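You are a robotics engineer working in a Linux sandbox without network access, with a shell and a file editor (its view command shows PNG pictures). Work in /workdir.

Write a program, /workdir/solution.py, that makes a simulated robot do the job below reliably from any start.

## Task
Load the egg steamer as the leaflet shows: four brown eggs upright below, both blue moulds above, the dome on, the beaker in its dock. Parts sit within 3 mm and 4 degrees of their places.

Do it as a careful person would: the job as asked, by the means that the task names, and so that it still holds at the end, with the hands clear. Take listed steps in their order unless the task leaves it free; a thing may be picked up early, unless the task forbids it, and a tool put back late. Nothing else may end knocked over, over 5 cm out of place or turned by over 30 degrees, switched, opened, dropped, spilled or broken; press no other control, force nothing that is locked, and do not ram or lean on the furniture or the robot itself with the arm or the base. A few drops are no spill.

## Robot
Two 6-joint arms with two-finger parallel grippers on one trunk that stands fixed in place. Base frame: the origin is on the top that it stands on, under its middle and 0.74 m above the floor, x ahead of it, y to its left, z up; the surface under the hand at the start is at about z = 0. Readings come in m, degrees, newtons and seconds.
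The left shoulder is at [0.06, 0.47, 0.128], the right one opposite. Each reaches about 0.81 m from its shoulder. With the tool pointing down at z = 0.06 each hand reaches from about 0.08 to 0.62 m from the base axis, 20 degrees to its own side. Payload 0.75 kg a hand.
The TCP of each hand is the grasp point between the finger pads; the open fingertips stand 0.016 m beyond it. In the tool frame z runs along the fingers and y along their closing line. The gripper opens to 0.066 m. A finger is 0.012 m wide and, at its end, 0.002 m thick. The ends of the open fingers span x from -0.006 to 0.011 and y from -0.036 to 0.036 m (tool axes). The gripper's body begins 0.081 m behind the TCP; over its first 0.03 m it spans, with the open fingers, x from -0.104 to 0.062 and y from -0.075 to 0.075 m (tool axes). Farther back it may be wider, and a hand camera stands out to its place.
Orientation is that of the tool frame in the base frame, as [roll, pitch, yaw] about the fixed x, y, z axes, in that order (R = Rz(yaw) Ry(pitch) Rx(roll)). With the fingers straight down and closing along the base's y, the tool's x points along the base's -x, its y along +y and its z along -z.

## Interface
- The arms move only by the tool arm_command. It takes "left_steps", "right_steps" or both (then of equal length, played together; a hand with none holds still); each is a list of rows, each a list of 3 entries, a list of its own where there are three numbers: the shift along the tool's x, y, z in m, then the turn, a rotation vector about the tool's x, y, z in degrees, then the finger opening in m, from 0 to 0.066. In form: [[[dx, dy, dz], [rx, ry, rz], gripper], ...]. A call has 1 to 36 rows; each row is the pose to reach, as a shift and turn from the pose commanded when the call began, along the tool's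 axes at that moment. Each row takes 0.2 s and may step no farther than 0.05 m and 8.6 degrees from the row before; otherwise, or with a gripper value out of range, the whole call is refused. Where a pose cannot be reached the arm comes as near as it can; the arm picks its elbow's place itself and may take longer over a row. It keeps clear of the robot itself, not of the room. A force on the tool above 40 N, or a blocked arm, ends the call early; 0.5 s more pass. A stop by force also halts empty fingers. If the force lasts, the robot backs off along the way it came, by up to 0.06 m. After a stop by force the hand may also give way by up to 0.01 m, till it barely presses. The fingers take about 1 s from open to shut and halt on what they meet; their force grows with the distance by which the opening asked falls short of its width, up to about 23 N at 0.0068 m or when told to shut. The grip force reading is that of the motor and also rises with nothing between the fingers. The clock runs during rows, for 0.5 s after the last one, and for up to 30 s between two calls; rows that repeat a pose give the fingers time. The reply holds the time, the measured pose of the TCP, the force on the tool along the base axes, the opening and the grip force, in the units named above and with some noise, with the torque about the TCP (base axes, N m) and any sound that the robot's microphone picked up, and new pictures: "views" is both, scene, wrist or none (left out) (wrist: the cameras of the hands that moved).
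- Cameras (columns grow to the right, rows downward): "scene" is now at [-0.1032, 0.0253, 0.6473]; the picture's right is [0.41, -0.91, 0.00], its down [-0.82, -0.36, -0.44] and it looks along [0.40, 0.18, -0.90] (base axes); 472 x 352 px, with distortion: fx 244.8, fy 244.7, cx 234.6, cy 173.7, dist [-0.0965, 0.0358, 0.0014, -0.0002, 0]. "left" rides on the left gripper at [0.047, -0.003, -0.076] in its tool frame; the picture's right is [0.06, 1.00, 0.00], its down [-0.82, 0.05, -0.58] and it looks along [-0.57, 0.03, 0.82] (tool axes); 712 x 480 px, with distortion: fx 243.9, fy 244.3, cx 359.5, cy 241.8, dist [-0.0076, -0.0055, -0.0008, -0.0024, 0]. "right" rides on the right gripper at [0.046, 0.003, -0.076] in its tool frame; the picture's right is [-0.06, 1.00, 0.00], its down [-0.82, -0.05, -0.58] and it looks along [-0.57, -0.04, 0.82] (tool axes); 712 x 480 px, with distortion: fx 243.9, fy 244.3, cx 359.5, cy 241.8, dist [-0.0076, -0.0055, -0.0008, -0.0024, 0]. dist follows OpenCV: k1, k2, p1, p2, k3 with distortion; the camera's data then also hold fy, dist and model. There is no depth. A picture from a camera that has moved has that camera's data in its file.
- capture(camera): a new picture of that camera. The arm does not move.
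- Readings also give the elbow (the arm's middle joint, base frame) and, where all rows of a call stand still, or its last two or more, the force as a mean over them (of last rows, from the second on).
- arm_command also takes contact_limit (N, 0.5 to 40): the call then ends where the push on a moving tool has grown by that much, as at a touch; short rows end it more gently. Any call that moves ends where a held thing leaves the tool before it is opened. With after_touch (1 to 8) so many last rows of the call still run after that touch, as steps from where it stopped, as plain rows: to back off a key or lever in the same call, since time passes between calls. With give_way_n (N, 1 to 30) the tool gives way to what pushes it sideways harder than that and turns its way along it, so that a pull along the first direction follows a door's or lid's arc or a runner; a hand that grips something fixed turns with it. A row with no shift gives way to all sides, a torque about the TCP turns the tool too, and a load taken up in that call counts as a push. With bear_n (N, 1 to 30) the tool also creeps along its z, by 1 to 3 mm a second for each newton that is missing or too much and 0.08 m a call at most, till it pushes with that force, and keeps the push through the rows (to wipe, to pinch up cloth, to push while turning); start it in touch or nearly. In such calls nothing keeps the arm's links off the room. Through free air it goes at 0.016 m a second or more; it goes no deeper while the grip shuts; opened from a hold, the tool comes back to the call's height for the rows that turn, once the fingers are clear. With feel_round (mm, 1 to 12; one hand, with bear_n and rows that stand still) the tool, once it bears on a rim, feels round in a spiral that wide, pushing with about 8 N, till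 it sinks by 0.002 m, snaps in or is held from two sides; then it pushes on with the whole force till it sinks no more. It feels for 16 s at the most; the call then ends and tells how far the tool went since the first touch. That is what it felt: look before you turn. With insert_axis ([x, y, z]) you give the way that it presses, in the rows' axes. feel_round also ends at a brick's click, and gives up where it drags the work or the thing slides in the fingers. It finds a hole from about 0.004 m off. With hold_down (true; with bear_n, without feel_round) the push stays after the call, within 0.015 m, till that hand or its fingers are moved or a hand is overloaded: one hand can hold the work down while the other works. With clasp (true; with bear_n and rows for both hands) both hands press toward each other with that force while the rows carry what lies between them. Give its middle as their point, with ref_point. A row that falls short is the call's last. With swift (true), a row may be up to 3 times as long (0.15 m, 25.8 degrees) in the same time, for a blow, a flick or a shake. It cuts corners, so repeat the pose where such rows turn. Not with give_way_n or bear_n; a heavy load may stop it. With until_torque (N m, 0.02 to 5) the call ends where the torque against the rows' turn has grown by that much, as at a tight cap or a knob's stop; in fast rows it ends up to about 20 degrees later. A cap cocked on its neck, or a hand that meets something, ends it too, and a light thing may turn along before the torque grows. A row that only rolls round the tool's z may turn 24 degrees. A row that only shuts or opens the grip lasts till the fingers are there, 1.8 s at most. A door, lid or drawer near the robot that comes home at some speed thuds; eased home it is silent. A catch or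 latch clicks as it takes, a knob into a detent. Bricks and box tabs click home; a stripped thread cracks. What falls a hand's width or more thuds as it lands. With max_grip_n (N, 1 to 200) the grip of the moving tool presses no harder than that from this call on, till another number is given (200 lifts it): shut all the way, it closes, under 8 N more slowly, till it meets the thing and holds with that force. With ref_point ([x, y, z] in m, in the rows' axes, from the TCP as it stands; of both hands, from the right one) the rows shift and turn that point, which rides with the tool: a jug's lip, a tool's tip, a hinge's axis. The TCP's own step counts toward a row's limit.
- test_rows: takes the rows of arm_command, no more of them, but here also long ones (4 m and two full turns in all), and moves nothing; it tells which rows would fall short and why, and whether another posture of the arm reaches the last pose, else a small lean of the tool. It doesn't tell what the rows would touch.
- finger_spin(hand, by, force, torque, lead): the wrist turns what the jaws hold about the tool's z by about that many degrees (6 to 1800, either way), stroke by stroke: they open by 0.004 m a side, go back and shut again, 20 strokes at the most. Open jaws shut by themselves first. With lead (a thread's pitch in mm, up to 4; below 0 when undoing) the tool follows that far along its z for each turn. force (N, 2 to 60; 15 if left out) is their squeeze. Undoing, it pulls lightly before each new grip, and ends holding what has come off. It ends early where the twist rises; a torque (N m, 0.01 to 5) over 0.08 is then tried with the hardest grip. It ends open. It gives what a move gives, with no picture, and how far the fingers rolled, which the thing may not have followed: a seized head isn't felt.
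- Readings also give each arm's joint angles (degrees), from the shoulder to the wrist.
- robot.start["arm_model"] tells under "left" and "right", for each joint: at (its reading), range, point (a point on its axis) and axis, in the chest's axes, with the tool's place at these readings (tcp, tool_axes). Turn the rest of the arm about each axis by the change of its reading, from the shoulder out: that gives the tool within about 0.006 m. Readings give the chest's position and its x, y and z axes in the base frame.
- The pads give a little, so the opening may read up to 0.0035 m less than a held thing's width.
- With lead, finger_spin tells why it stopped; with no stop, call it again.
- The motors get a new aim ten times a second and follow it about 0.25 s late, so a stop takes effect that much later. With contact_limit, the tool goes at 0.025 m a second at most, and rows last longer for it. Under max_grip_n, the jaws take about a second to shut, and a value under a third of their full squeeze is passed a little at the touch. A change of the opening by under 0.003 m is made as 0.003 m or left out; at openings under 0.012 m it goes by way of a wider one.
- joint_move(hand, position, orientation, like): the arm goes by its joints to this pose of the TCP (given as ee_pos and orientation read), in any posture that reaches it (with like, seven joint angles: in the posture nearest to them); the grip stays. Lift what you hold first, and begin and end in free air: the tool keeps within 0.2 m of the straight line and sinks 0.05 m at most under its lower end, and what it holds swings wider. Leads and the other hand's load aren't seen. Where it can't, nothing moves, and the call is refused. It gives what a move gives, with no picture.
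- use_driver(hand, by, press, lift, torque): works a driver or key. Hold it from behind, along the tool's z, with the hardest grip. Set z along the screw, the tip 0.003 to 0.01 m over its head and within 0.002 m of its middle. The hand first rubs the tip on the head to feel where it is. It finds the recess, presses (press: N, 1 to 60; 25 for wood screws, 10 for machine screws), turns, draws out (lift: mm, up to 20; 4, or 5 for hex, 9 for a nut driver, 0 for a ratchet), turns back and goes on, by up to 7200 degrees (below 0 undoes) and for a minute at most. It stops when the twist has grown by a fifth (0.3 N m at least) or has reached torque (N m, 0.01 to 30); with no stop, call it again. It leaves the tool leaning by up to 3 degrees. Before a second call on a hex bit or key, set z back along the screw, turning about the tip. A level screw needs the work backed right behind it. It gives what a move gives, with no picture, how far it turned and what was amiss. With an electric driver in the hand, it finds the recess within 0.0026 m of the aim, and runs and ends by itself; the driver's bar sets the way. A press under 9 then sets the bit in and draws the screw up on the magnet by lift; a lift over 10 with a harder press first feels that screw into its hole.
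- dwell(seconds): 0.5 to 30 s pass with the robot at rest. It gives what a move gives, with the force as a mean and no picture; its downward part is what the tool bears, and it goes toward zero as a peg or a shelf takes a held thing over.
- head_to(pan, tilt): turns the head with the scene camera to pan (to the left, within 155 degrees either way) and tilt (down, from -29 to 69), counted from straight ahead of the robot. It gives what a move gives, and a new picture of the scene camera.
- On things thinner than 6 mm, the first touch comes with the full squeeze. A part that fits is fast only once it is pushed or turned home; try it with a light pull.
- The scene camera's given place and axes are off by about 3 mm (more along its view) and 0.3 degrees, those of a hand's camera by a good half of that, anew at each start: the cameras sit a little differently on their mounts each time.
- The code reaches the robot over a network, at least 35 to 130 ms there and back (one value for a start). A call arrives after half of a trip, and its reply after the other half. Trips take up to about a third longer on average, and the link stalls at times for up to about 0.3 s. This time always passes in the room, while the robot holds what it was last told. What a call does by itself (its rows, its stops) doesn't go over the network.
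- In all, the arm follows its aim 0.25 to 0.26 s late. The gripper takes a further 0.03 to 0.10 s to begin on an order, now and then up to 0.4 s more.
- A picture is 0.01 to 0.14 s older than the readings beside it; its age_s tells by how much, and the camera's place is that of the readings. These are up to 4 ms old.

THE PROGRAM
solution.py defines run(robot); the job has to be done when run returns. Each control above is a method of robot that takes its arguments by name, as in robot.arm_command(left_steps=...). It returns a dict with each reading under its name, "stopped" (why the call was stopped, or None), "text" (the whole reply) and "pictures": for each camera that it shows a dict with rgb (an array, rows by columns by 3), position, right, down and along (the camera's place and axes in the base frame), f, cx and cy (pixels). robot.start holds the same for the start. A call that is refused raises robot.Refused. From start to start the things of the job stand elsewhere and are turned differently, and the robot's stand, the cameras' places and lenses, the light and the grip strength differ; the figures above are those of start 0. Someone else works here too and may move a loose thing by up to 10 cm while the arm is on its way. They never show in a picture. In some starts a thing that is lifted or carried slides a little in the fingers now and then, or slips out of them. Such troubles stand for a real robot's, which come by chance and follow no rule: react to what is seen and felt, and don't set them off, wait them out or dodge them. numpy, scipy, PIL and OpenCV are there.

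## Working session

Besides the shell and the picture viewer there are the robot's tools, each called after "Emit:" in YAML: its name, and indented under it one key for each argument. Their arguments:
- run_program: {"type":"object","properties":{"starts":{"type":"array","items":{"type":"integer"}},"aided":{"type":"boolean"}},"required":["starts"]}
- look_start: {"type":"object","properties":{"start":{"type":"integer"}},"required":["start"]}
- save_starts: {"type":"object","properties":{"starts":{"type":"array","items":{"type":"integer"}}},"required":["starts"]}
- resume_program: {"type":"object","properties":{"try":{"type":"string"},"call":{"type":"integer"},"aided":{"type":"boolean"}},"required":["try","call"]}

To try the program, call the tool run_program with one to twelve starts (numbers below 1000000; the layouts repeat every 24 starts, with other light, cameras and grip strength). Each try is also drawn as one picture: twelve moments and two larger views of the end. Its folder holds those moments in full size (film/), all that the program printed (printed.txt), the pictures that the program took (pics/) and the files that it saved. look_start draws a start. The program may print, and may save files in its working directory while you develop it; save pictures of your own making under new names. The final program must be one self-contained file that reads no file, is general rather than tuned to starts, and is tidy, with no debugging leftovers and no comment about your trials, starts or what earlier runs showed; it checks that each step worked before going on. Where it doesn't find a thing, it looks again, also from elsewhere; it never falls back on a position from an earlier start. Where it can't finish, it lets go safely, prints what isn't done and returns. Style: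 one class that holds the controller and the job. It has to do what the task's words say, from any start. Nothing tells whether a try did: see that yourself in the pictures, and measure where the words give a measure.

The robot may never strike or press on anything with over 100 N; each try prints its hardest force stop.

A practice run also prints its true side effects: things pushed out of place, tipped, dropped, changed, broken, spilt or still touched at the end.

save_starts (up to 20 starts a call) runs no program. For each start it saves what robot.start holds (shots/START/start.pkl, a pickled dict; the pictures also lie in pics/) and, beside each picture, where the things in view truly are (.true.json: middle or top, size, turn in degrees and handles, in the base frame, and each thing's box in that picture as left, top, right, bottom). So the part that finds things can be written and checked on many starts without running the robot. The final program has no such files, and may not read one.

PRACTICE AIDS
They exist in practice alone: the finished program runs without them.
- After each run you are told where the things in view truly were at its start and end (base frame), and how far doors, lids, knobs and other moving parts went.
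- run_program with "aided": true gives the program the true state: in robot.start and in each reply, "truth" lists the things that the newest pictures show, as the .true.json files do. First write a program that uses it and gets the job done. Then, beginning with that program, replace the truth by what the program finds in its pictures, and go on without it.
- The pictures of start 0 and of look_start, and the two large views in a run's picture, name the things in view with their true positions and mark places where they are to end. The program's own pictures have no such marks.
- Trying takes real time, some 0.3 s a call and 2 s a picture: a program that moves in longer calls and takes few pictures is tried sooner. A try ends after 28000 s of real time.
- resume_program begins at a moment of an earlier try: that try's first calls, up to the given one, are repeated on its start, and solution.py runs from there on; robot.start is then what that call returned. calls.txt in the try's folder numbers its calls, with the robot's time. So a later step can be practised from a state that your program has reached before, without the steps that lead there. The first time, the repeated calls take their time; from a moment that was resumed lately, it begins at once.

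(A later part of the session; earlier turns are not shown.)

```bash
cd /workdir; wc -l dev/src/*.py; cat dev/src/p4_job.py
```

```text
   229 dev/src/p1_geometry.py
   261 dev/src/p2_shapes.py
   274 dev/src/p3_vision.py
   813 dev/src/p4_job.py
   489 dev/src/p5_job.py
  2066 total
# ---------------------------------------------------------------------------- the job's figures

# Errors of an arm: joint offsets, sag for each N m, the camera's mount; then their deviations.
OFFSET, SAG, MOUNT, ARM_ERRORS = slice(0, 6), slice(6, 12), slice(12, 18), 18
ARM_DOUBT = np.r_[np.array([1.2, 1.2, 1.2, 2, 2, 2, 0.01, 0.1, 0.15, 0.6, 0.6, 0.6]) * DEG,
                  np.full(3, 1.3 * MM), np.full(3, 0.2 * DEG)]
SCENE = slice(2 * ARM_ERRORS, 2 * ARM_ERRORS + 6)
SCENE_DOUBT = np.r_[3 * MM, 3 * MM, 5 * MM, np.full(3, 0.35 * DEG)]

# How far the joints' aims lead their readings: for each N m of weight, for friction, and for friction with each N m.
LAG = np.array([[0, 0.1, 0.1, 0.3, 0.3, 0.3],
                [0.16, 0.28, 0.18, 0.17, 0.19, 0.13],
                [0, 0.04, 0.04, 0.04, 0.04, 0]]) * DEG
LAG_DOUBT = np.r_[np.zeros(6), 0.35 * LAG.ravel()]

ROW_SHIFT, GENTLE_SHIFT, ROW_TURN = 0.035, 0.022, 7 * DEG
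WIDE_OPEN, LEAST_OPEN, FULL_GRIP = 0.066, 0.0122, 200
GOOD_MATCH, POOR_MATCH = 0.6, 0.4
LANDMARKS = ("base", "rack", "tier", "holder")
NOWHERE = frame((9, 9, 0))
ROUNDS = 22
RELAY_EFFORT, LYING_EFFORT, NARROW_EFFORT, REGRASP_EFFORT = 4.5, 12.0, 2.0, 1.8
DROP_EFFORT, ORDER_EFFORT = 0.05 / MM, 0.009 / MM
# A thing that leans more than this has toppled. It may also be taken at these angles to its axis.
TOPPLED, TOPPLED_PITCHES = 30 * DEG, np.outer((1, -1), np.arange(40, 101, 10)).ravel() * DEG
EGG_ROLLS = np.array([90, 15, -15, 75, -75, 30, -30, 60, -60, 45, -45]) * DEG
TOUCH, TOUCH_FORCE = 2.2 * MM, 3.0
ROOM, LOW_ROOM, WALL_GAP, SAFE_FALL = 0.02, 0.012, 0.018, 0.036
SLIDE, DIP, DIP_TILT, MOST_SWING = 3.5 * MM, 4 * MM, 5 * DEG, 15 * DEG
ASIDE = np.array([(0, 0), (0, 0), (1, 1), (-1, -1), (1, -1), (-1, 1)]) * 1.2 * MM

# What is looked for, in this order: how many there are, and the least score that counts as a find.
SOUGHT = {"leaflet": (1, 0.25), "base": (1, 0.3), "holder": (1, 0.25), "rack": (1, 0.27), "dome": (1, 0.42),
          "tier": (1, 0.3), "pan": (1, 0.36), "egg": (4, 0.33), "mould": (2, 0.35), "beaker": (1, 0.2)}
# Where a hand looks from: how far ahead, and how far aside as a share of the way to its shoulder.
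LOOKOUTS = (0.3, 0.6), (0.17, 0.35), (0.15, 1.1), (0.42, 0.9)


def on_table(pose):
    return bool(pose[Z, 3] < 5 * MM)


def is_delicate(thing):
    """Whether there is a thing, and one that may topple or break in a fall."""
    return bool(thing and thing.model.toppled)


def is_unsure(thing):
    """Whether it is an egg that didn't stand when it was taken. A picture hardly shows how it leans in the fingers."""
    return bool(thing.model.nod) and not on_table(thing.taken_from)


def among(thing, things):
    return any(thing is other for other in things)


def middle_of(thing):
    return (thing.pose @ thing.model.middle)[:3, 3]


def about_middle(thing, pose, covariance):
    """The doubt of a thing at this pose, from one given along the base's axes at its middle."""
    return seen_from(inverse(frame((pose @ thing.model.middle)[:3, 3])) @ pose, covariance)


def in_grip(thing, pose, deviations):
    """The doubt of a held thing at this pose, from deviations along and about the tool's axes at the pads."""
    pads = frame((0, 0, GRIPS[thing.kind].depth))
    return seen_from(inverse(pads) @ pose, np.diag((np.repeat([MM, DEG], 3) * deviations) ** 2))


def slanted(thing, angle):
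    """A held thing's pose, swung about its middle toward the line of the fingers."""
    pivot, axis = frame(middle_of(thing)), unit(np.cross(thing.pose[:3, Z], (0, 0, -1)))
    return pivot @ pose_of(np.r_[0, 0, 0, angle * axis]) @ inverse(pivot) @ thing.pose


def goal_at(pose, seat=None, drop=0.0, slant=0.0):
    """Where a part is let go. Each new grasp takes about 50 degrees off a slant."""
    effort = DROP_EFFORT * drop + slant + REGRASP_EFFORT * np.ceil(slant / (50 * DEG))
    return Record(pose=raised(pose, drop), seat=seat, drop=drop, slant=slant, effort=effort)


def lying_at(thing, spot):
    """The goal at which a thing lies on its side at this spot."""
    lying, middle = thing.model.toppled[0], thing.model.middle
    return Record(pose=raised(spot, (lying @ middle - middle)[Z, 3]), slant=lean(lying), effort=0.0)


def release_of(thing, goal):
    """The opening that the fingers need room for at a goal."""
    return GRIPS[thing.kind].opening if goal.slant else GRIPS[thing.kind].release


def easiest(ways):
    return min(ways, key=lambda way: way.effort)


def grip(height, depth, width, slack, force, pitches, tilt=1.5, press=2.5, sway=2.0, tipping=0.0):
    """How a part is held: at what height, how far beyond the TCP, its width there, the slack of the open fingers,
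    the squeeze (N) and the hand's pitches; how far it may lean in its seat, how far it is pressed beyond it,
    how far it tends to sway in the fingers, and what share of their push tips it on the table."""
    opening, narrow = np.clip((width + slack / np.array([1, 2.2])) * MM, LEAST_OPEN, WIDE_OPEN).tolist()
    return Record(point=np.array([0, 0, height * MM]), depth=depth * MM, width=width * MM, force=force,
                  opening=opening, narrow=narrow, release=(width + slack / 3) * MM, pitches=np.array(pitches) * DEG,
                  press=press * MM, sway=sway, tipping=tipping,
                  limits=np.array([3.2 * MM, 2.8 * MM, tilt * DEG, 3.5 * DEG]))


GRIPS = {
    "pan": grip(15, 11.5, 2.7, 10, FULL_GRIP, (0,), tilt=2.5),
    "rack": grip(43, 5, 16, 20, FULL_GRIP, (0, 10, 20, 30, -10, -20)),
    "egg": grip(30, 9, 43, 19, 13, (0, 12, 24, 36, -12, -24), tilt=3.3, press=1, sway=0.5, tipping=0.7),
    "tier": grip(78, 4, 13, 20, FULL_GRIP, (0, 10, 20, 30, 40, -10)),
    "mould": grip(27, 6, 48, 17, 6, (0, 12, 24, 36, -12, -24), tilt=2.8),
    "dome": grip(59, 7, 28, 20, FULL_GRIP, (0, 10, 20, 30, -10, -20)),
    "beaker": grip(54, 9, 35.5, 20, 8, (0, 10, 20, 30, 40, 50, -10, -20, -30, -40), tilt=4),
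}


def step(kind, host, places, height, entry, over=0, drops=(0,), slants=()):
    """A part goes to one of these places on its host, which guides it from the entry's height on.

    If it goes over other parts, it is clear of them from the second height on.
    Where the hand has no room to follow it all the way down, it slides the last bit, one of the drops, by itself.
    A part that has toppled may first be rested there at one of the slants, and then be taken anew.
    """
    return Record(kind=kind, host=host, seats=frame([(x * MM, y * MM, height * MM) for x, y in places]),
                  entry=entry * MM, over=over * MM, drops=np.array(drops) * MM, slants=np.array(slants) * DEG)


STEPS = [step("pan", "base", [(0, 0)], 28.3, 22, drops=[15]), step("rack", "base", [(0, 0)], 50.4, 10),
         step("egg", "rack", RACK_HOLES, -12.3, 8, slants=[30, 45, 60, 75]),
         step("tier", "base", [(0, 0)], 54.4, 7, over=46), step("mould", "tier", TIER_RINGS, 55.8, 5, slants=[30]),
         step("dome", "tier", [(0, 0)], 55.8, 7, over=36),
         step("beaker", "base", [DOCK], 8, 20, drops=[0, 6, 12])]
# What a part may knock if it falls on the steamer or doesn't go in.
AT_RISK = {"egg": "egg", "tier": "egg", "mould": "mould", "dome": "mould"}


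# ---------------------------------------------------------------------------- controller and job

class SteamerLoader:
    """A step that goes wrong raises RuntimeError; the job then looks round and tries it afresh."""

    def __init__(self, robot):
        self.robot = robot
        self.errors = np.zeros(SCENE.stop)
        self.doubt = np.diag(np.r_[ARM_DOUBT, ARM_DOUBT, SCENE_DOUBT] ** 2)
        self.things = []
        self.overview, self.broken = None, False
        self.tries, self.random = 0, np.random.default_rng(0)
        self.arms = [self.new_arm(name, index) for index, name in enumerate(("left", "right"))]
        self.note(robot.start)
        for arm in self.arms:
            self.forget_aim(arm)
            arm.mount = inverse(arm.read_pose) @ camera_as_read(robot.start["pictures"][arm.name])
        for kind, (count, _) in SOUGHT.items():
            for _ in range(count):
                self.add_thing(kind)
        self.base = next(thing for thing in self.things if thing.kind == "base")
        self.table_edge = self.arms[0].links.shoulder[Y] + TURRET[0, 2]

    def new_arm(self, name, index):
        links = links_of(self.robot.start["arm_model"][name], np.array(self.robot.start["chest position"]))
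        return Record(name=name, links=links, slot=slice(index * ARM_ERRORS, (index + 1) * ARM_ERRORS), joints=None,
                      held=None, calibrated=False, opening=WIDE_OPEN, squeeze=FULL_GRIP,
                      lag=LAG, lag_doubt=np.diag(LAG_DOUBT ** 2),
                      rest=frame(links.shoulder * [0, 1, 0] + (0.25, 0, 0.27)) @ pointing(0))

    # ------------------------------------------------------------------------ what is known

    def note(self, reply):
        """Take in the readings of a reply. The farther a joint turns, the less its old offset holds."""
        for arm in self.arms:
            if arm.name + "_ee_pos" in reply:
                rotation = Rotation.from_euler("xyz", reply[arm.name + "_orientation"], degrees=True).as_matrix()
                arm.read_pose = frame(reply[arm.name + "_ee_pos"], rotation)
                arm.gap, arm.force = reply[arm.name + "_finger_gap"], reply[arm.name + "_force"]
                joints = joints_for(arm.links, arm.read_pose)
                if arm.joints is not None:
                    index = np.arange(6) + arm.slot.start
                    self.doubt[index, index] += (0.1 * DEG) ** 2 * abs(joints - arm.joints)
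                arm.joints = joints
            if is_delicate(arm.held) and "crash" in str(reply.get("heard")):
                self.broken = True

    def load(self, arm):
        return arm.held.model.mass if arm.held else 0.0

    def tool_pose(self, arm, joints=None, errors=None):
        """Where the tool truly is at these readings."""
        joints = arm.joints if joints is None else joints
        errors = (self.errors if errors is None else errors)[..., arm.slot]
        torques = weight_torques(arm.links, joints, self.load(arm))
        return chain(arm.links, joints + errors[..., OFFSET] + errors[..., SAG] * torques).tool

    def readings_for(self, arm, poses):
        """The joint readings at which the tool truly has these poses."""
        aims = poses
        for _ in range(3):
            aims = aims @ inverse(self.tool_pose(arm, joints_for(arm.links, aims))) @ poses
        return joints_for(arm.links, aims)

    def camera_pose(self, view, errors=None):
        errors = self.errors if errors is None else errors
        if view.arm is None:
            return view.as_read @ pose_of(errors[..., SCENE])
        mount = view.arm.mount @ pose_of(errors[..., view.arm.slot][..., MOUNT])
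        return self.tool_pose(view.arm, view.joints, errors) @ mount

    def place_of(self, thing, errors=None):
        return self.tool_pose(thing.holder, errors=errors) @ thing.pose if thing.holder else thing.pose

    def of_kind(self, kind):
        return [thing for thing in self.things if thing.kind == kind and not thing.lost]

    def add_thing(self, kind):
        slot = slice(len(self.doubt), len(self.doubt) + 6)
        self.doubt = np.pad(self.doubt, (0, 6))
        self.things.append(Record(kind=kind, model=SHAPES[kind], slot=slot, pose=NOWHERE, holder=None, seat=None,
                                  lost=True, fresh=True, votes=0, doubtful=False, sought=False, misfits=0, misses=[],
                                  taken_from=NOWHERE))

    def riders(self, thing):
        """The parts that go along when this thing is moved."""
        return [other for other in self.things if thing is self.base and other.seat is not None]

    def lose(self, thing):
        """A seated part counts as lost together with the base, and is found again with it."""
        thing = thing if thing.seat is None else self.base
        for other in [thing] + self.riders(thing):
            other.lost, other.sought = True, False

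    def assume(self, thing, pose, doubt):
        """Forget what was known of a thing's pose and begin again from this one."""
        thing.pose, thing.lost = pose, False
        self.doubt[thing.slot] = self.doubt[:, thing.slot] = 0
        self.doubt[thing.slot, thing.slot] = doubt

    def find_at(self, thing, pose):
        """Begin with a rough pose of a thing, which a close look has yet to confirm."""
        thing.pose, thing.fresh, thing.votes = pose, True, 0
        self.assume(thing, pose, self.slack_of(thing) / 2)
        for rider in self.riders(thing):
            self.assume(rider, pose @ rider.on_base, spread(5, 6, 1, 0.5))

    # ------------------------------------------------------------------------ looking

    def look(self, arm=None):
        """A new view from a hand's camera or the scene camera, with the robot's own bodies masked."""
        name = arm.name if arm else "scene"
        picture = self.robot.capture(camera=name)["pictures"][name]
        view = view_of(picture)
        view.arm, view.as_read = arm, camera_as_read(picture)
        if arm:
            view.joints = arm.joints = joints_for(arm.links, view.as_read @ inverse(arm.mount))
        into_camera = inverse(self.camera_pose(view))
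        for other in self.arms:
            bodies = [moved(self.tool_pose(other), points) for points in hand_bodies(other.gap)]
            if other is arm:
                bodies = bodies[:2]
            else:
                limbs = chain(other.links, other.joints)
                cube = grid((-0.03, 0.03), (-0.03, 0.03), (-0.03, 0.03))
                bodies += [np.vstack([limbs.elbow + cube, end + cube]) for end in (limbs.wrist, other.links.shoulder)]
            mask_bodies(view, [moved(into_camera, points) for points in bodies], 7 if arm else 2)
        return view

    def blockers(self, thing, pose, eye):
        """The other things that may stand between an eye and a thing at this pose."""
        found = []
        for other in self.things:
            if other is not thing and not other.lost:
                place = self.place_of(other)
                sight, offset = eye - pose[:3, 3], place[:3, 3] - pose[:3, 3]
                aside = length(offset - np.clip(offset @ sight / (sight @ sight), 0, 1) * sight)
                if aside < thing.model.radius + other.model.radius + other.model.height:
                    found.append((inverse(place) @ pose, other.model.blocks))
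        return found + [(inverse(rider.pose) @ thing.pose, rider.model.blocks)
                        for rider in self.riders(thing) if rider.lost]

    def relation(self, view, thing):
        """A thing's pose in the camera's frame, and how it changes with all that the filter keeps."""
< truncated lines 292-581 >
...ved(poses, points), forearm, crook], 1)
        extra = np.r_[extra, np.full(9, 0.04), 0.025, 0.025]
        obstacles = [(np.eye(4), MAST)] + [(frame(other.links.shoulder * [1, 1, 0]), TURRET) for other in self.arms]
        obstacles += [(thing.pose, thing.model.blocks) for thing in self.things
                      if not thing.lost and not thing.holder and not among(thing, apart)]
        room = np.minimum(np.minimum(points[..., Z], self.table_edge + WALL_GAP - points[..., Y]), 0.03 + extra)
        for pose, blocks in obstacles:
            local = moved(inverse(pose), points)
            low = np.c_[blocks[:, :2] - blocks[:, 2:4], blocks[:, 5]].min(0)
            high = np.c_[blocks[:, :2] + blocks[:, 2:4], blocks[:, 6]].max(0)
            near = length(local - np.clip(local, low, high)) < room
            room[near] = np.minimum(room[near], distance_from(blocks, local[near]))
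        return (room - extra).min(-1)

    def whim(self, count=None):
        """Chance costs that grow with the failed tries, so that a choice that failed isn't made over and over."""
        return 0.3 * max(self.tries - 1, 0) * self.random.random(count)

    def effort(self, arm, poses, gap, apart=(), rise=0.03):
        """How awkward it is to come down to each of these tool poses and work there; infinite if it can't be done."""
        flat = poses.reshape(-1, 4, 4)
        efforts = np.full(len(flat), np.inf)
        able = self.reachable(arm, flat) & self.reachable(arm, raised(flat, rise)) & (flat[:, Z, Z] < -0.45)
        if able.any():
            tools = flat[able]
            room = np.minimum(*(self.clearance(arm, raised(tools, height), gap, apart) for height in (0, rise)))
            joints = joints_for(arm.links, tools)
            span = length(chain(arm.links, joints).wrist - arm.links.shoulder)
            efforts[able] = (np.where(room > 1.5 * MM, 2 * np.maximum(1 - room / 0.012, 0) ** 2, np.inf)
                             + np.maximum(span - 0.54, 0) / 0.04 + np.maximum(30 * DEG - joints[:, 4], 0) / (15 * DEG)
                             + 0.15 * joints[:, 5] ** 2 + 0.5 * joints[:, 3] ** 2 + 1.25 * (np.pi - lean(tools)) ** 2
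                             + self.whim(len(joints)))
        return efforts.reshape(poses.shape[:-2])

    def fall_risk(self, arm, poses):
        """What it would cost if a delicate part slipped from the fingers at each of these tool poses."""
        if not is_delicate(arm.held):
            return np.zeros(len(poses))
        spots = (poses @ arm.held.pose @ arm.held.model.middle)[:, :3, 3]
        floor = np.zeros(len(spots))
        for thing in self.things:
            if thing.model.period and not thing.lost:
                under = block_distances(thing.model.blocks, moved(inverse(thing.pose), spots)[:, None]) < -0.008
                floor = np.maximum(floor, (under * (thing.pose[Z, 3] + thing.model.blocks[:, 6])).max(-1))
        return np.clip((spots[:, Z] - arm.held.model.height / 2 - floor - SAFE_FALL) / 0.014, 0, 1)

    def paths(self, arm, start, goal):
        """Ways from one tool pose to another: up, across and down, the lowest and most direct first."""
        swing = heading(goal @ inverse(start))
        extras, bulges = (0, 0.02, 0.04, 0.07, 0.11, 0.16), (0, 0.04, -0.04, 0.09, -0.09, 0.16, -0.16)
        options = itertools.product(extras, bulges, (True, False))
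        for extra, bulge, level in sorted(options, key=lambda option: option[0] + 0.7 * abs(option[1])):
            heights = extra + (np.full(2, max(start[Z, 3], goal[Z, 3])) if level else np.r_[start[Z, 3], goal[Z, 3]])
            up, down = (upward(end, height - end[Z, 3]) for end, height in zip((start, goal), heights))
            for turn in (swing, swing - np.sign(swing) * 2 * np.pi)[:1 + (abs(swing) > 45 * DEG)]:
                yield self.feasible(arm, np.concatenate([up, arc(up[-1], down[-1], turn, bulge), down[::-1]]))

    def low_path(self, arm, start, goal, spare):
        """A way for a delicate part that leads round other things, and over them only where it has to."""
        turn = heading(goal @ inverse(start))
        roll = np.diff(joints_for(arm.links, arc(start, goal, turn))[:, 5])
        line = arc(start, goal, turn - np.sign(turn) * 2 * np.pi * (abs(roll).max() > np.pi), spacing=0.008)
        heights = line[[0, -1], Z, 3]
        line[1:-1, Z, 3] = heights.min()
        half = min(int(length((goal - start)[:2, 3]) / 0.01), 24)
        lanes = frame(np.arange(-half, half + 1)[:, None] * 0.006 * sideways(start, goal))
        poses = self.feasible(arm, (lanes @ line[:, None]).reshape(-1, 4, 4))
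        room, tight = np.zeros(len(poses)), np.ones(len(poses), bool)
        while tight.any():
            room[tight], surplus = spare(poses[tight])
            poses[tight, Z, 3] += np.where(surplus < 0, 2 * MM - surplus, 0)
            tight[tight] = (surplus < 0) & (poses[tight, Z, 3] < heights.max() + 0.06)
        tolls = 1 + 8 * self.fall_risk(arm, poses) + 30 * np.maximum(1 - room / ROOM, 0) ** 3
        poses = poses.reshape(len(line), -1, 4, 4)
        across = poses[range(len(line)), cheapest_lanes(poses[..., :3, 3], tolls.reshape(len(line), -1))]
        across[:, Z, 3] = (across[:, Z, 3] - 2.5 * length(across[:, None, :2, 3] - across[:, :2, 3])).max(1)
        up, down = (upward(end, top - end[Z, 3]) for end, top in zip((start, goal), across[[0, -1], Z, 3]))
        return self.feasible(arm, np.concatenate([up, across, down[::-1]]))

    def detours(self, arm, start, goal):
        """Ways that run straight in the joints' angles, through a posture picked by chance."""
        for scatter in np.linspace(0, 25 * DEG, 150):
            up, down = (self.feasible(arm, upward(end, self.random.uniform(0, 0.08))) for end in (start, goal))
            first, last = joints_for(arm.links, np.stack([up[-1], down[-1]]))
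            via = self.random.normal(first + self.random.random(6) * (last - first), scatter)
            legs = [np.linspace(here, there, 2 + int(length(there - here) / (3 * DEG)))
                    for here, there in ((first, via), (via, last))]
            yield np.concatenate([up, chain(arm.links, np.vstack(legs)).tool, down[::-1]])

    def route(self, arm, goal):
        """A path to the goal with room all the way, or else the best one that is nowhere tighter than at its ends."""
        start = self.tool_pose(arm)
        gap = max(arm.gap, arm.opening)
        ends = self.clearance(arm, np.stack([start, goal]), gap, cargo=True)
        keep_low = is_delicate(arm.held) and not any(thing.lost and thing.kind != "leaflet" for thing in self.things)

        def spare(poses):
            """The room at these poses, and how much more that is than is wanted there."""
            room = self.clearance(arm, poses, gap, cargo=True)
            from_ends = length(poses[:, None, :3, 3] - [start[:3, 3], goal[:3, 3]])
            wanted = (ends - 2 * MM + 0.25 * np.maximum(from_ends - 0.02, 0)).min(1)
            return room, room - np.minimum(wanted, LOW_ROOM if keep_low else ROOM)

        def roomiest(paths):
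            best = -0.02, None
            for path in paths:
                for stride in (6, 1):
                    room, surplus = np.min(spare(path[::stride]), 1)
                    if surplus <= best[0] or room < min(ends.min() - 3 * MM, 5 * MM):
                        break
                else:
                    best = surplus, path
                    if surplus > 0:
                        break
            return best[1]

        low = [self.low_path(arm, start, goal, spare)] if keep_low else []
        for paths in (low, self.paths(arm, start, goal), self.detours(arm, start, goal)):
            found = roomiest(path for path in paths if within_limits(arm.links, path))
            if found is not None:
                return found
        raise RuntimeError(f"no clear way for the {arm.name} hand")

    # ------------------------------------------------------------------------ moving

    def lag_terms(self, arm, joints, side):
        """What the joints' lag grows with. Side is the way that each joint last turned, or 0."""
        torques = weight_torques(arm.links, joints, self.load(arm))
        return np.stack([-torques, side, side * abs(torques)])

    def forget_aim(self, arm):
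        """The commanded pose isn't read, so it is guessed at the start and after a stop."""
        arm.aim = chain(arm.links, arm.joints + (arm.lag * self.lag_terms(arm, arm.joints, np.zeros(6))).sum(0)).tool
        arm.lag_doubt[:6, :6] += seen_from(inverse(arm.aim), spread(4, 0.7))

    def learn_lag(self, arm, side):
        """Correct the commanded pose and the lag by how far the joints that turned ended behind their aims."""
        aims = joints_for(arm.links, NUDGES @ arm.aim)
        response = (aims[1:] - aims[0]).T / NUDGE
        terms = self.lag_terms(arm, arm.joints, side)
        scatter = seen_from(inverse(arm.aim), spread(0.6, 0.15))
        arm.lag_doubt[:6, :6] += 0.05 * scatter
        slopes = np.hstack([-response, *map(np.diag, terms)])
        noise = response @ scatter @ response.T + np.diag(np.where(side, 0.08 * DEG, 0.6 * DEG) ** 2)
        surprise = aims[0] - arm.joints - (arm.lag * terms).sum(0)
        if abs(surprise).max() > 10 * DEG:
            self.forget_aim(arm)
            raise RuntimeError(f"the {arm.name} arm fell short of its aim")
        strain = surprise @ np.linalg.solve(slopes @ arm.lag_doubt @ slopes.T + noise, surprise)
        arm.lag_doubt[:6, :6] += 0.5 * max(strain - 15, 0) * scatter
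        gain = np.linalg.solve(slopes @ arm.lag_doubt @ slopes.T + noise, slopes @ arm.lag_doubt).T
        change = gain @ surprise
        arm.aim, arm.lag = pose_of(change[:6]) @ arm.aim, arm.lag + change[6:].reshape(LAG.shape)
        arm.lag_doubt -= gain @ slopes @ arm.lag_doubt
        arm.lag_doubt[:6, :6] += 0.3 * np.outer(change[:6], change[:6])

    def command(self, arm, aims):
        """Send these commanded tool poses as rows, in calls that each turn the tool by less than half a turn."""
        while aims:
            twists = twist_of(inverse(arm.aim) @ aims[:36])
            rows = [[twist[:3].tolist(), (twist[3:] / DEG).tolist(), arm.opening]
                    for twist in itertools.takewhile(lambda twist: length(twist[3:]) < 170 * DEG, twists)]
            reply = self.robot.arm_command(**{arm.name + "_steps": rows}, views="none", max_grip_n=arm.squeeze)
            self.note(reply)
            arm.aim, aims = aims[len(rows) - 1], aims[len(rows):]
            if reply["stopped"]:
                self.forget_aim(arm)
                raise RuntimeError(f"the {arm.name} arm was stopped: {reply['stopped']}")

    def follow(self, arm, path, pace=ROW_SHIFT, free=True):
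        """Lead the tool along true poses, aiming ahead of the joints by their lag. In free air, learn that lag."""
        if not within_limits(arm.links, np.array([self.tool_pose(arm), *path])):
            raise RuntimeError(f"a joint of the {arm.name} arm would run into its limit")
        joints = np.vstack([arm.joints, self.readings_for(arm, np.array(path))])
        tools = chain(arm.links, joints).tool
        steps = twist_of(inverse(tools[:-1]) @ tools[1:])
        run = np.r_[0, np.cumsum(np.maximum(length(steps[:, :3]) / pace, length(steps[:, 3:]) / ROW_TURN) + 1e-6)]
        shares = np.linspace(0, 1, 2 + int(1.4 * run[-1]))[1:]
        shares -= 0.4 * np.sin(2 * np.pi * shares) / (2 * np.pi)
        aims, reached, turned, side = [arm.aim], arm.joints, arm.joints, np.zeros(6)
        for here in np.stack([np.interp(shares * run[-1], run, column) for column in joints.T], -1):
            turning = abs(here - reached) > 0.06 * DEG
            turned = np.where(turning & (side * (here - reached) < 0), reached, turned)
            side, reached = np.where(turning, np.sign(here - reached), side), np.where(turning, here, reached)
            aim = chain(arm.links, here + (arm.lag * self.lag_terms(arm, here, side)).sum(0)).tool
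            twist = twist_of(inverse(aims[-1]) @ aim)
            count = 1 + int(max(length(twist[:3]) / 0.048, length(twist[3:]) / (8.3 * DEG)))
            aims += list(aims[-1] @ pose_of(np.arange(1, count + 1)[:, None] / count * twist))
        self.command(arm, aims[1:] + aims[-1:])
        if free:
            least = (1.2 if np.max(pace) >= GENTLE_SHIFT else 0.2) * DEG
            self.learn_lag(arm, side * (side * (arm.joints - turned) > least))

    def travel(self, arm, goal):
        """Go along a route. The arm trails its aim and cuts corners, so it slows down well before room gets tight."""
        path = self.route(arm, goal)
        room = self.clearance(arm, path, max(arm.gap, arm.opening), cargo=True)
        paces = (np.maximum(1.2 * room, 0.007) + 0.2 * length(path[:, None, :3, 3] - path[:, :3, 3])).min(1)
        self.follow(arm, path, np.minimum(paces, GENTLE_SHIFT if is_delicate(arm.held) else ROW_SHIFT))

    def glide(self, arm, goal, pace=0.012, free=True):
        """Go straight to a pose near by."""
        start = self.tool_pose(arm)
        twist = twist_of(inverse(start) @ goal)
        if length(twist[:3]) > 0.07 or length(twist[3:]) > 25 * DEG:
            raise RuntimeError(f"the {arm.name} hand is too far from its goal")
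        shares = np.linspace(0, 1, 2 + int(length(twist[:3]) / 0.01))[1:, None]
        self.follow(arm, start @ pose_of(shares * twist), pace, free)

    def settle(self, arm, goal, tolerance, point=np.eye(4)):
        """Go to a pose near by, and correct till a point that rides with the tool is within the tolerance sideways."""
        for _ in range(3):
            self.glide(arm, goal)
            miss = twist_of(inverse(goal @ point) @ self.tool_pose(arm) @ point)
            shift = (goal @ point)[:3, :3] @ miss[:3]
            if length(shift[:2]) < tolerance and abs(shift[Z]) < 2 * tolerance and length(miss[3:]) < tolerance / 0.07:
                return

    def touch_down(self, arm, goal):
        """Lower the tool to the goal in short stages, but stop at a touch. Tells how far above the goal it ended."""
        while True:
            left = max(self.tool_pose(arm)[Z, 3] - goal[Z, 3] - 5.5 * MM, 0.0)
            left *= left > 1.5 * MM
            self.glide(arm, raised(goal, left), 0.004, free=False)
            short = self.tool_pose(arm)[Z, 3] - goal[Z, 3]
            if not left or short - left > TOUCH * (1 if arm.force[Z] > TOUCH_FORCE else 2.3):
                return short

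    def rise(self, arm, height):
        """Go straight up, as far as the arm reaches."""
        self.follow(arm, self.feasible(arm, upward(self.tool_pose(arm), height)), 0.015)

    def set_fingers(self, arm, opening, squeeze=FULL_GRIP):
        arm.opening, arm.squeeze = float(min(opening, WIDE_OPEN)), squeeze
        self.command(arm, [arm.aim] * 3)

    def park(self, arm):
        if length(self.tool_pose(arm)[:3, 3] - arm.rest[:3, 3]) > 0.05:
            self.travel(arm, arm.rest)
```

```bash
cd /workdir; sed -n 290,585p dev/src/p4_job.py
```

```text
        return poses[0], slopes

    def fit(self, view, thing, slack=0.0, hints=()):
        """Fit a thing to a view, allowing for the filter's doubt and this much more."""
        guess, slopes = self.relation(view, thing)
        camera, place = self.camera_pose(view), self.place_of(thing)
        doubt = slopes @ self.doubt @ slopes.T + fit_bias(view, thing.model, guess) + slack
        sway = np.sqrt(np.trace(doubt[:3, :3]) + np.trace(doubt[3:, 3:]) * thing.model.radius ** 2)
        wide = sway * view.focal[0] / length(guess[:3, 3]) > 2.5
        fit = best_fit(view, thing.model, guess, doubt, self.blockers(thing, place, camera[:3, 3]), wide, hints)
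        if fit:
            fit.slack = slack
        return fit

    def absorb(self, view, thing, fit):
        """Update the filter with a fit."""
        self.doubt[thing.slot, thing.slot] += fit.slack
        noise = np.eye(len(fit.pulls)) + fit.slopes @ fit_bias(view, thing.model, fit.pose) @ fit.slopes.T
        errors, poses = self.errors, [other.pose for other in self.things]
        change = np.zeros(len(self.doubt))
        for _ in range(2):
            guess, slopes = self.relation(view, thing)
            slopes = fit.slopes @ slopes
            surprise = fit.pulls - fit.slopes @ twist_of(inverse(fit.pose) @ guess) + slopes @ change
            gain = np.linalg.solve(slopes @ self.doubt @ slopes.T + noise, slopes @ self.doubt).T
            change = gain @ surprise
            self.errors = errors + change[:len(errors)]
            for other, pose in zip(self.things, poses):
                other.pose = pose @ pose_of(change[other.slot])
        kept = np.eye(len(self.doubt)) - gain @ slopes
        self.doubt = kept @ self.doubt @ kept.T + gain @ noise @ gain.T

    def measure(self, view, thing, slack=None, least=POOR_MATCH):
        """True if the thing shows where it was expected or within the slack, False if not, None if it is hidden."""
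        fit = self.fit(view, thing)
        if fit is None or fit.count < 20:
            return None
        if slack is not None and (fit.match < GOOD_MATCH or fit.strain > 12):
            wider = self.fit(view, thing, slack)
            if (wider and wider.count >= (40 if thing.model.period else 20) and wider.strain < 18
                    and wider.match - fit.match > 0.08 + 0.008 * (wider.strain - fit.strain)):
                fit = wider
        if fit.match < least or fit.strain > 60:
            return False
        if fit.strain > 0.25 * fit.count and not np.any(fit.slack):
            return None
        self.absorb(view, thing, fit)
        return True

    def settle_turn(self, view, thing):
        """From afar a thing's quarter turns look alike. Views from close by vote on them with the edges that match.

        Each turn is also fitted from where the best one was found. Only its dock tells the base's ends apart,
        so that needs a clearer vote.
        """
        pose, hints = thing.pose, []
        quarters = spin(np.arange(0, max(thing.model.period - DEG, DEG), np.pi / 2))
        votes = np.full(len(quarters), -np.inf)
        for index in 2 * list(range(len(quarters))):
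            thing.pose = pose @ quarters[index]
            fit = self.fit(view, thing, self.slack_of(thing), [hint @ quarters[index] for hint in hints])
            vote = fit.count * (fit.match - POOR_MATCH) if fit else 0.0
            if fit and vote > votes.max():
                hints = [fit.pose @ inverse(quarters[index])]
            votes[index] = max(votes[index], vote)
        votes += thing.votes
        best = votes.argmax() if votes.max() > votes[0] + 4 else 0
        thing.pose, thing.votes = pose, np.roll(votes, -best)
        thing.fresh = np.sum(votes > votes.max() - (40 if thing is self.base else 12)) > 1
        if best:
            self.assume(thing, pose @ quarters[best], self.slack_of(thing) / 2)

    def settle_stance(self, view, thing):
        """If a thing that can topple doesn't look as thought, see whether it stands or lies otherwise."""
        fit = self.fit(view, thing, self.slack_of(thing))
        if fit and fit.match < 0.7:
            options = self.stances(view, thing, self.footing(thing, middle_of(thing)), np.inf)
            match, pose = max(options, key=lambda option: option[0], default=(0, None))
            if match > fit.match + 0.12:
                self.assume(thing, pose, about_middle(thing, pose, spread(4, 8, 2, 4)))

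    def slack_of(self, thing):
        """How a thing may have shifted since it was last seen: in the fingers, or on what it stands on."""
        if thing.holder:
            return in_grip(thing, thing.pose, (4, 1, 5, 3, 8, 3))
        if thing.seat is not None:
            return about_middle(thing, thing.pose, spread(3, 3, 0.3, 0.3))
        return about_middle(thing, thing.pose, spread(8, 8, 0.1, 0.1) if on_table(thing.pose) else spread(3, 5, 7, 7))

    def study(self, arm, *subjects, strict=False):
        """Look with a hand's camera and measure the large things near by, then the subjects. Tells how these did."""
        view = self.look(arm)
        eye = self.camera_pose(view)[:3, 3]
        for thing in self.things:
            if (thing.kind in LANDMARKS and not (thing.lost or thing.fresh or among(thing, subjects))
                    and length(self.place_of(thing)[:3, 3] - eye) < 0.35):
                self.measure(view, thing)
        for thing in subjects:
            if thing.fresh:
                self.settle_turn(view, thing)
            if thing.model.toppled and not thing.holder:
                self.settle_stance(view, thing)
        return [self.measure(view, thing, self.slack_of(thing), self.strict_match(thing) if strict else POOR_MATCH)
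                for thing in subjects]

    def strict_match(self, thing):
        """The match that a strict look asks for: less where parts cover each other, and after each miss."""
        if thing.seat is not None or self.riders(thing):
            return POOR_MATCH
        return max(POOR_MATCH, GOOD_MATCH - 0.06 * (len(thing.misses) + bool(thing.model.period)))

    def vacant(self, spots, thing, room=0.008):
        """Whether these spots on the table have so much room from all other things."""
        free = block_distances(MAST[:1], spots[:, None])[:, 0] > room - 0.008
        for other in self.things:
            if other is not thing and not other.lost and not other.holder:
                if (other.kind, thing.kind) != ("holder", "egg") or not thing.lost:
                    upright = frame(middle_of(other), about(Z, heading(other.pose)))
                    free &= block_distances(other.model.blocks, moved(inverse(upright), spots)[:, None]).min(-1) > room
        return free

    def footing(self, thing, spot):
        """Where an upright thing's foot is at this spot: on the table or, for an egg, in the holder or the rack."""
        for kind, reach, height in (("holder", HOLDER[X], 3), ("rack", TRAY[X], STEPS[2].seats[0, Z, 3] / MM)):
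            for host in self.of_kind(kind) * (thing.kind == "egg"):
                if abs(moved(inverse(host.pose), spot[None])[0, :2]).max() < reach * MM:
                    return frame((*spot[:2], host.pose[Z, 3] + height * MM))
        return frame((*spot[:2], 0))

    def stances(self, view, thing, foot, enough):
        """Matches and poses of a thing upright on this foot and, unless that matches well enough, lying there."""
        camera, lifted = self.camera_pose(view), foot[Z, 3] > MM
        upright = spread(5, 11 if thing.model.period else 0.3, *((0.5, 0.3) if on_table(foot) else (3, 4)))
        guesses = [(foot, upright)] + [(raised(foot @ pose, 0.01 * lifted), spread(5, 15, 1 + 3 * lifted, 5))
                                       for pose in thing.model.toppled if lifted or lean(pose) > 2 * TOPPLED]
        for pose, doubt in guesses:
            fit = best_fit(view, thing.model, inverse(camera) @ pose, about_middle(thing, pose, doubt),
                           self.blockers(thing, pose, camera[:3, 3]), True)
            if fit and fit.count >= 20:
                match = fit.match if pose is foot else 0.9 * fit.match - 0.008 * max(fit.strain - 12, 0)
                yield match, camera @ fit.pose
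                if pose is foot and fit.match > enough:
                    break

    def looks_of(self, thing, eye):
        """A thing's shape, with the colours that it and the parts in it show to an eye."""
        parts = [(np.eye(4), thing)] + [(rider.on_base, rider) for rider in self.riders(thing)]
        patches, eye = [], moved(inverse(thing.pose), eye[None])[0]
        for pose, part in parts:
            blockers = [(inverse(place), other.model.blocks) for place, other in parts if other is not part]
            for colour, points, weight in part.model.patches:
                shown = unblocked(moved(pose, points), eye, blockers)
                if shown.any() and (weight > 0 or part is thing):
                    patches.append((colour, moved(pose, points[shown]), weight * shown.mean()))
        return Record(**{**vars(thing.model), "patches": patches})

    def candidates(self, view, thing):
        """Poses on the table or in its seat at which a view may show the thing, each with a score."""
        camera, enough = self.camera_pose(view), 0.7 if self.tries else 0.0
        spacing = 0.005 if thing.model.radius < 0.05 else 0.01
        spots = grid(np.arange(-0.04, 0.68, spacing), np.arange(-0.36, 0.78, spacing), [0])
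        if thing.kind == "leaflet":
            spots = spots[(spots[:, X] > 0.4) & (spots[:, Y] > -0.1)]
        looks, spots = self.looks_of(thing, camera[:3, 3]), spots[self.vacant(spots, thing)]
        roughs = colour_candidates(view, camera, looks, spots, 3)
        near = spots[length((spots - thing.pose[:3, 3])[:, :2]) < 0.12]
        if len(near):
            roughs += [thing.pose] + colour_candidates(view, camera, looks, near, 1)
        for rough in roughs:
            foot = self.footing(thing, rough[:3, 3]) @ spin(heading(rough))
            for match, pose in self.stances(view, thing, foot, enough):
                spot = (pose @ thing.model.middle)[:3, 3]
                if self.vacant(spot[None], thing):
                    level = self.footing(thing, spot) @ spin(heading(pose))
                    score = match * colour_scores(view, camera, looks, np.stack([pose, level])).max()
                    yield score, pose if lean(pose) > TOPPLED else level
        for task in self.steps_left()[:1]:
            for seat in self.free_seats(task, thing).values() if task.kind == thing.kind and not self.base.lost else ():
                for match, pose in self.stances(view, thing, seat, enough):
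                    yield match * colour_scores(view, camera, looks, pose), pose

    def search(self, view, thing):
        """Look for a thing all over the table.

        Less is asked of a find near its last place, as parts may cover it, and after failed tries; more is asked
        where a close look has missed it, and of a thing that stood and now seems to lie.
        """
        def credit(pose):
            near, period = length((pose - thing.pose)[:2, 3]) < 0.12, thing.model.period
            turned = period and abs(wrapped(heading(pose) - heading(thing.pose), period)) > 30 * DEG
            misses = sum(length(pose[:3, 3] - missed) < 0.01 for missed in thing.misses)
            fallen = on_table(thing.pose) and lean(pose) > TOPPLED
            return (1 + near * (0.2 if turned else 0.4)) * 0.75 ** (misses + fallen)

        finds = [(score * credit(pose), pose) for score, pose in self.candidates(view, thing)]
        score, pose = max(finds, key=lambda find: find[0], default=(0, None))
        if score > SOUGHT[thing.kind][1] * 0.88 ** min(self.tries, 5):
            self.find_at(thing, pose)

    def note_overview(self, view):
        """Keep the scene camera's view, and see how far the table goes on the left, where a wall stands."""
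        camera, sides = self.camera_pose(view), np.arange(self.table_edge, 0.9, 0.005)
        pixels = project(view, moved(inverse(camera), grid(sides, np.arange(0, 0.7, 0.01), [0])[:, [1, 0, 2]]))
        plain = (colour_maps(view, camera)["table"][cells(view, pixels)] > 0.3) & in_sight(view, pixels)
        known = np.cumprod(plain.reshape(len(sides), -1).mean(1) > 0.25).sum()
        self.overview, self.table_edge = view, sides[max(known - 1, 0)]

    def review(self, view):
        """Check the loose things against a view, and search it for those that are lost."""
        if view.arm is None:
            self.note_overview(view)
        loose = [thing for thing in self.things if not thing.holder and thing.seat is None]
        for thing in loose:
            if not thing.lost and thing.kind != "leaflet" and self.measure(view, thing) is False:
                self.lose(thing)
        for thing in loose:
            if thing.lost:
                self.search(view, thing)

    def look_round(self, needed):
        """Review the table; while something is missing, again with the arms aside and then through the hands' cameras.

        What was sought in vain like this is only sought again when its kind is needed.
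        """
        def lookouts():
            yield None
            for arm in self.arms:
                self.park(arm)
            yield None
            for arm in self.arms:
                spots = [(x, share * arm.links.shoulder[Y]) for x, share in LOOKOUTS]
                arm.opening = arm.opening if arm.held else WIDE_OPEN
                for spot in [self.base.pose[:2, 3] + (0.02, 0)] * (not self.base.lost) + spots:
                    pose = frame((*spot, 0.24)) @ pointing(0)
                    if not arm.held and self.reachable(arm, pose) and self.attempt(self.travel, arm, pose):
                        yield arm
                self.park(arm)

        for arm in lookouts():
            self.review(self.look(arm))
            if not any(thing.lost and (thing.kind in needed or not thing.sought) for thing in self.things):
                return
        for thing in self.things:
            thing.sought = thing.lost

    def bare_spots(self, thing):
        """Upright poses, well apart, at which the last overview shows room to set a thing down."""
        view, room = self.overview, thing.model.radius + 0.012
        camera = self.camera_pose(view)
        spots = grid(np.arange(0.06, 0.5, 0.01), np.arange(-0.15, 0.65, 0.01), [0])
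        for other in self.arms:
            spots = spots[length(spots[:, :2] - other.links.shoulder[:2]) > 0.12 + room]
        spots = spots[self.vacant(spots, thing, room)]
        rings = np.vstack([ring(disc(radius / MM), 0) for radius in (room / 2, room)]) * MM
        pixels = project(view, moved(inverse(camera) @ frame(spots), rings))
        plain = (colour_maps(view, camera)["table"][cells(view, pixels)] > 0.3) | ~in_sight(view, pixels)
        spots = spots[plain.mean(-1) > 0.9]
        ranks = sum(self.vacant(spots, thing, room + more).astype(float) for more in (0.01, 0.02, 0.03))
        chosen = []
        while len(spots) and ranks.max() >= 0:
            chosen.append(spots[ranks.argmax()])
            ranks[length(spots - chosen[-1]) < 0.06] = -1
        return list(frame(np.reshape(chosen, (-1, 3)), about(Z, heading(self.place_of(thing)))))

    # ------------------------------------------------------------------------ room to move

    def reachable(self, arm, poses):
        joints = joints_for(arm.links, poses)
        span = length(poses[..., :3, 3] - arm.links.hand * poses[..., :3, Z] - arm.links.shoulder)
        within = (joints > arm.links.limits[:, 0] + 7 * DEG) & (joints < arm.links.limits[:, 1] - 7 * DEG)
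        return within.all(-1) & (span < REACH + MM) & (joints[..., 4] > 14 * DEG) & (abs(joints[..., 3]) < 100 * DEG)

    def feasible(self, arm, path):
        return within_reach(arm.links, path, self.table_edge - 0.042)

    def clearance(self, arm, poses, gap, apart=(), cargo=False):
        """The least room round the hand, the arm and, with cargo, the held thing at each of these tool poses."""
        points, extra = hand_points(gap)
        if cargo and arm.held:
            skin = moved(arm.held.pose, arm.held.model.skin)
            points, extra = np.vstack([points, skin]), np.r_[extra, np.zeros(len(skin))]
        limbs = chain(arm.links, joints_for(arm.links, poses))
        forearm = limbs.wrist[:, None] + np.linspace(0, 1, 9)[:, None] * (limbs.elbow - limbs.wrist)[:, None]
        crook = limbs.crook[:, None] + np.array([[-0.03], [0.03]]) * limbs.axes[1][:, None]
        points = np.concatenate([moved(poses, points), forearm, crook], 1)
        extra = np.r_[extra, np.full(9, 0.04), 0.025, 0.025]
        obstacles = [(np.eye(4), MAST)] + [(frame(other.links.shoulder * [1, 1, 0]), TURRET) for other in self.arms]
        obstacles += [(thing.pose, thing.model.blocks) for thing in self.things
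                      if not thing.lost and not thing.holder and not among(thing, apart)]
        room = np.minimum(np.minimum(points[..., Z], self.table_edge + WALL_GAP - points[..., Y]), 0.03 + extra)
        for pose, blocks in obstacles:
            local = moved(inverse(pose), points)
            low = np.c_[blocks[:, :2] - blocks[:, 2:4], blocks[:, 5]].min(0)
            high = np.c_[blocks[:, :2] + blocks[:, 2:4], blocks[:, 6]].max(0)
            near = length(local - np.clip(local, low, high)) < room
            room[near] = np.minimum(room[near], distance_from(blocks, local[near]))
```

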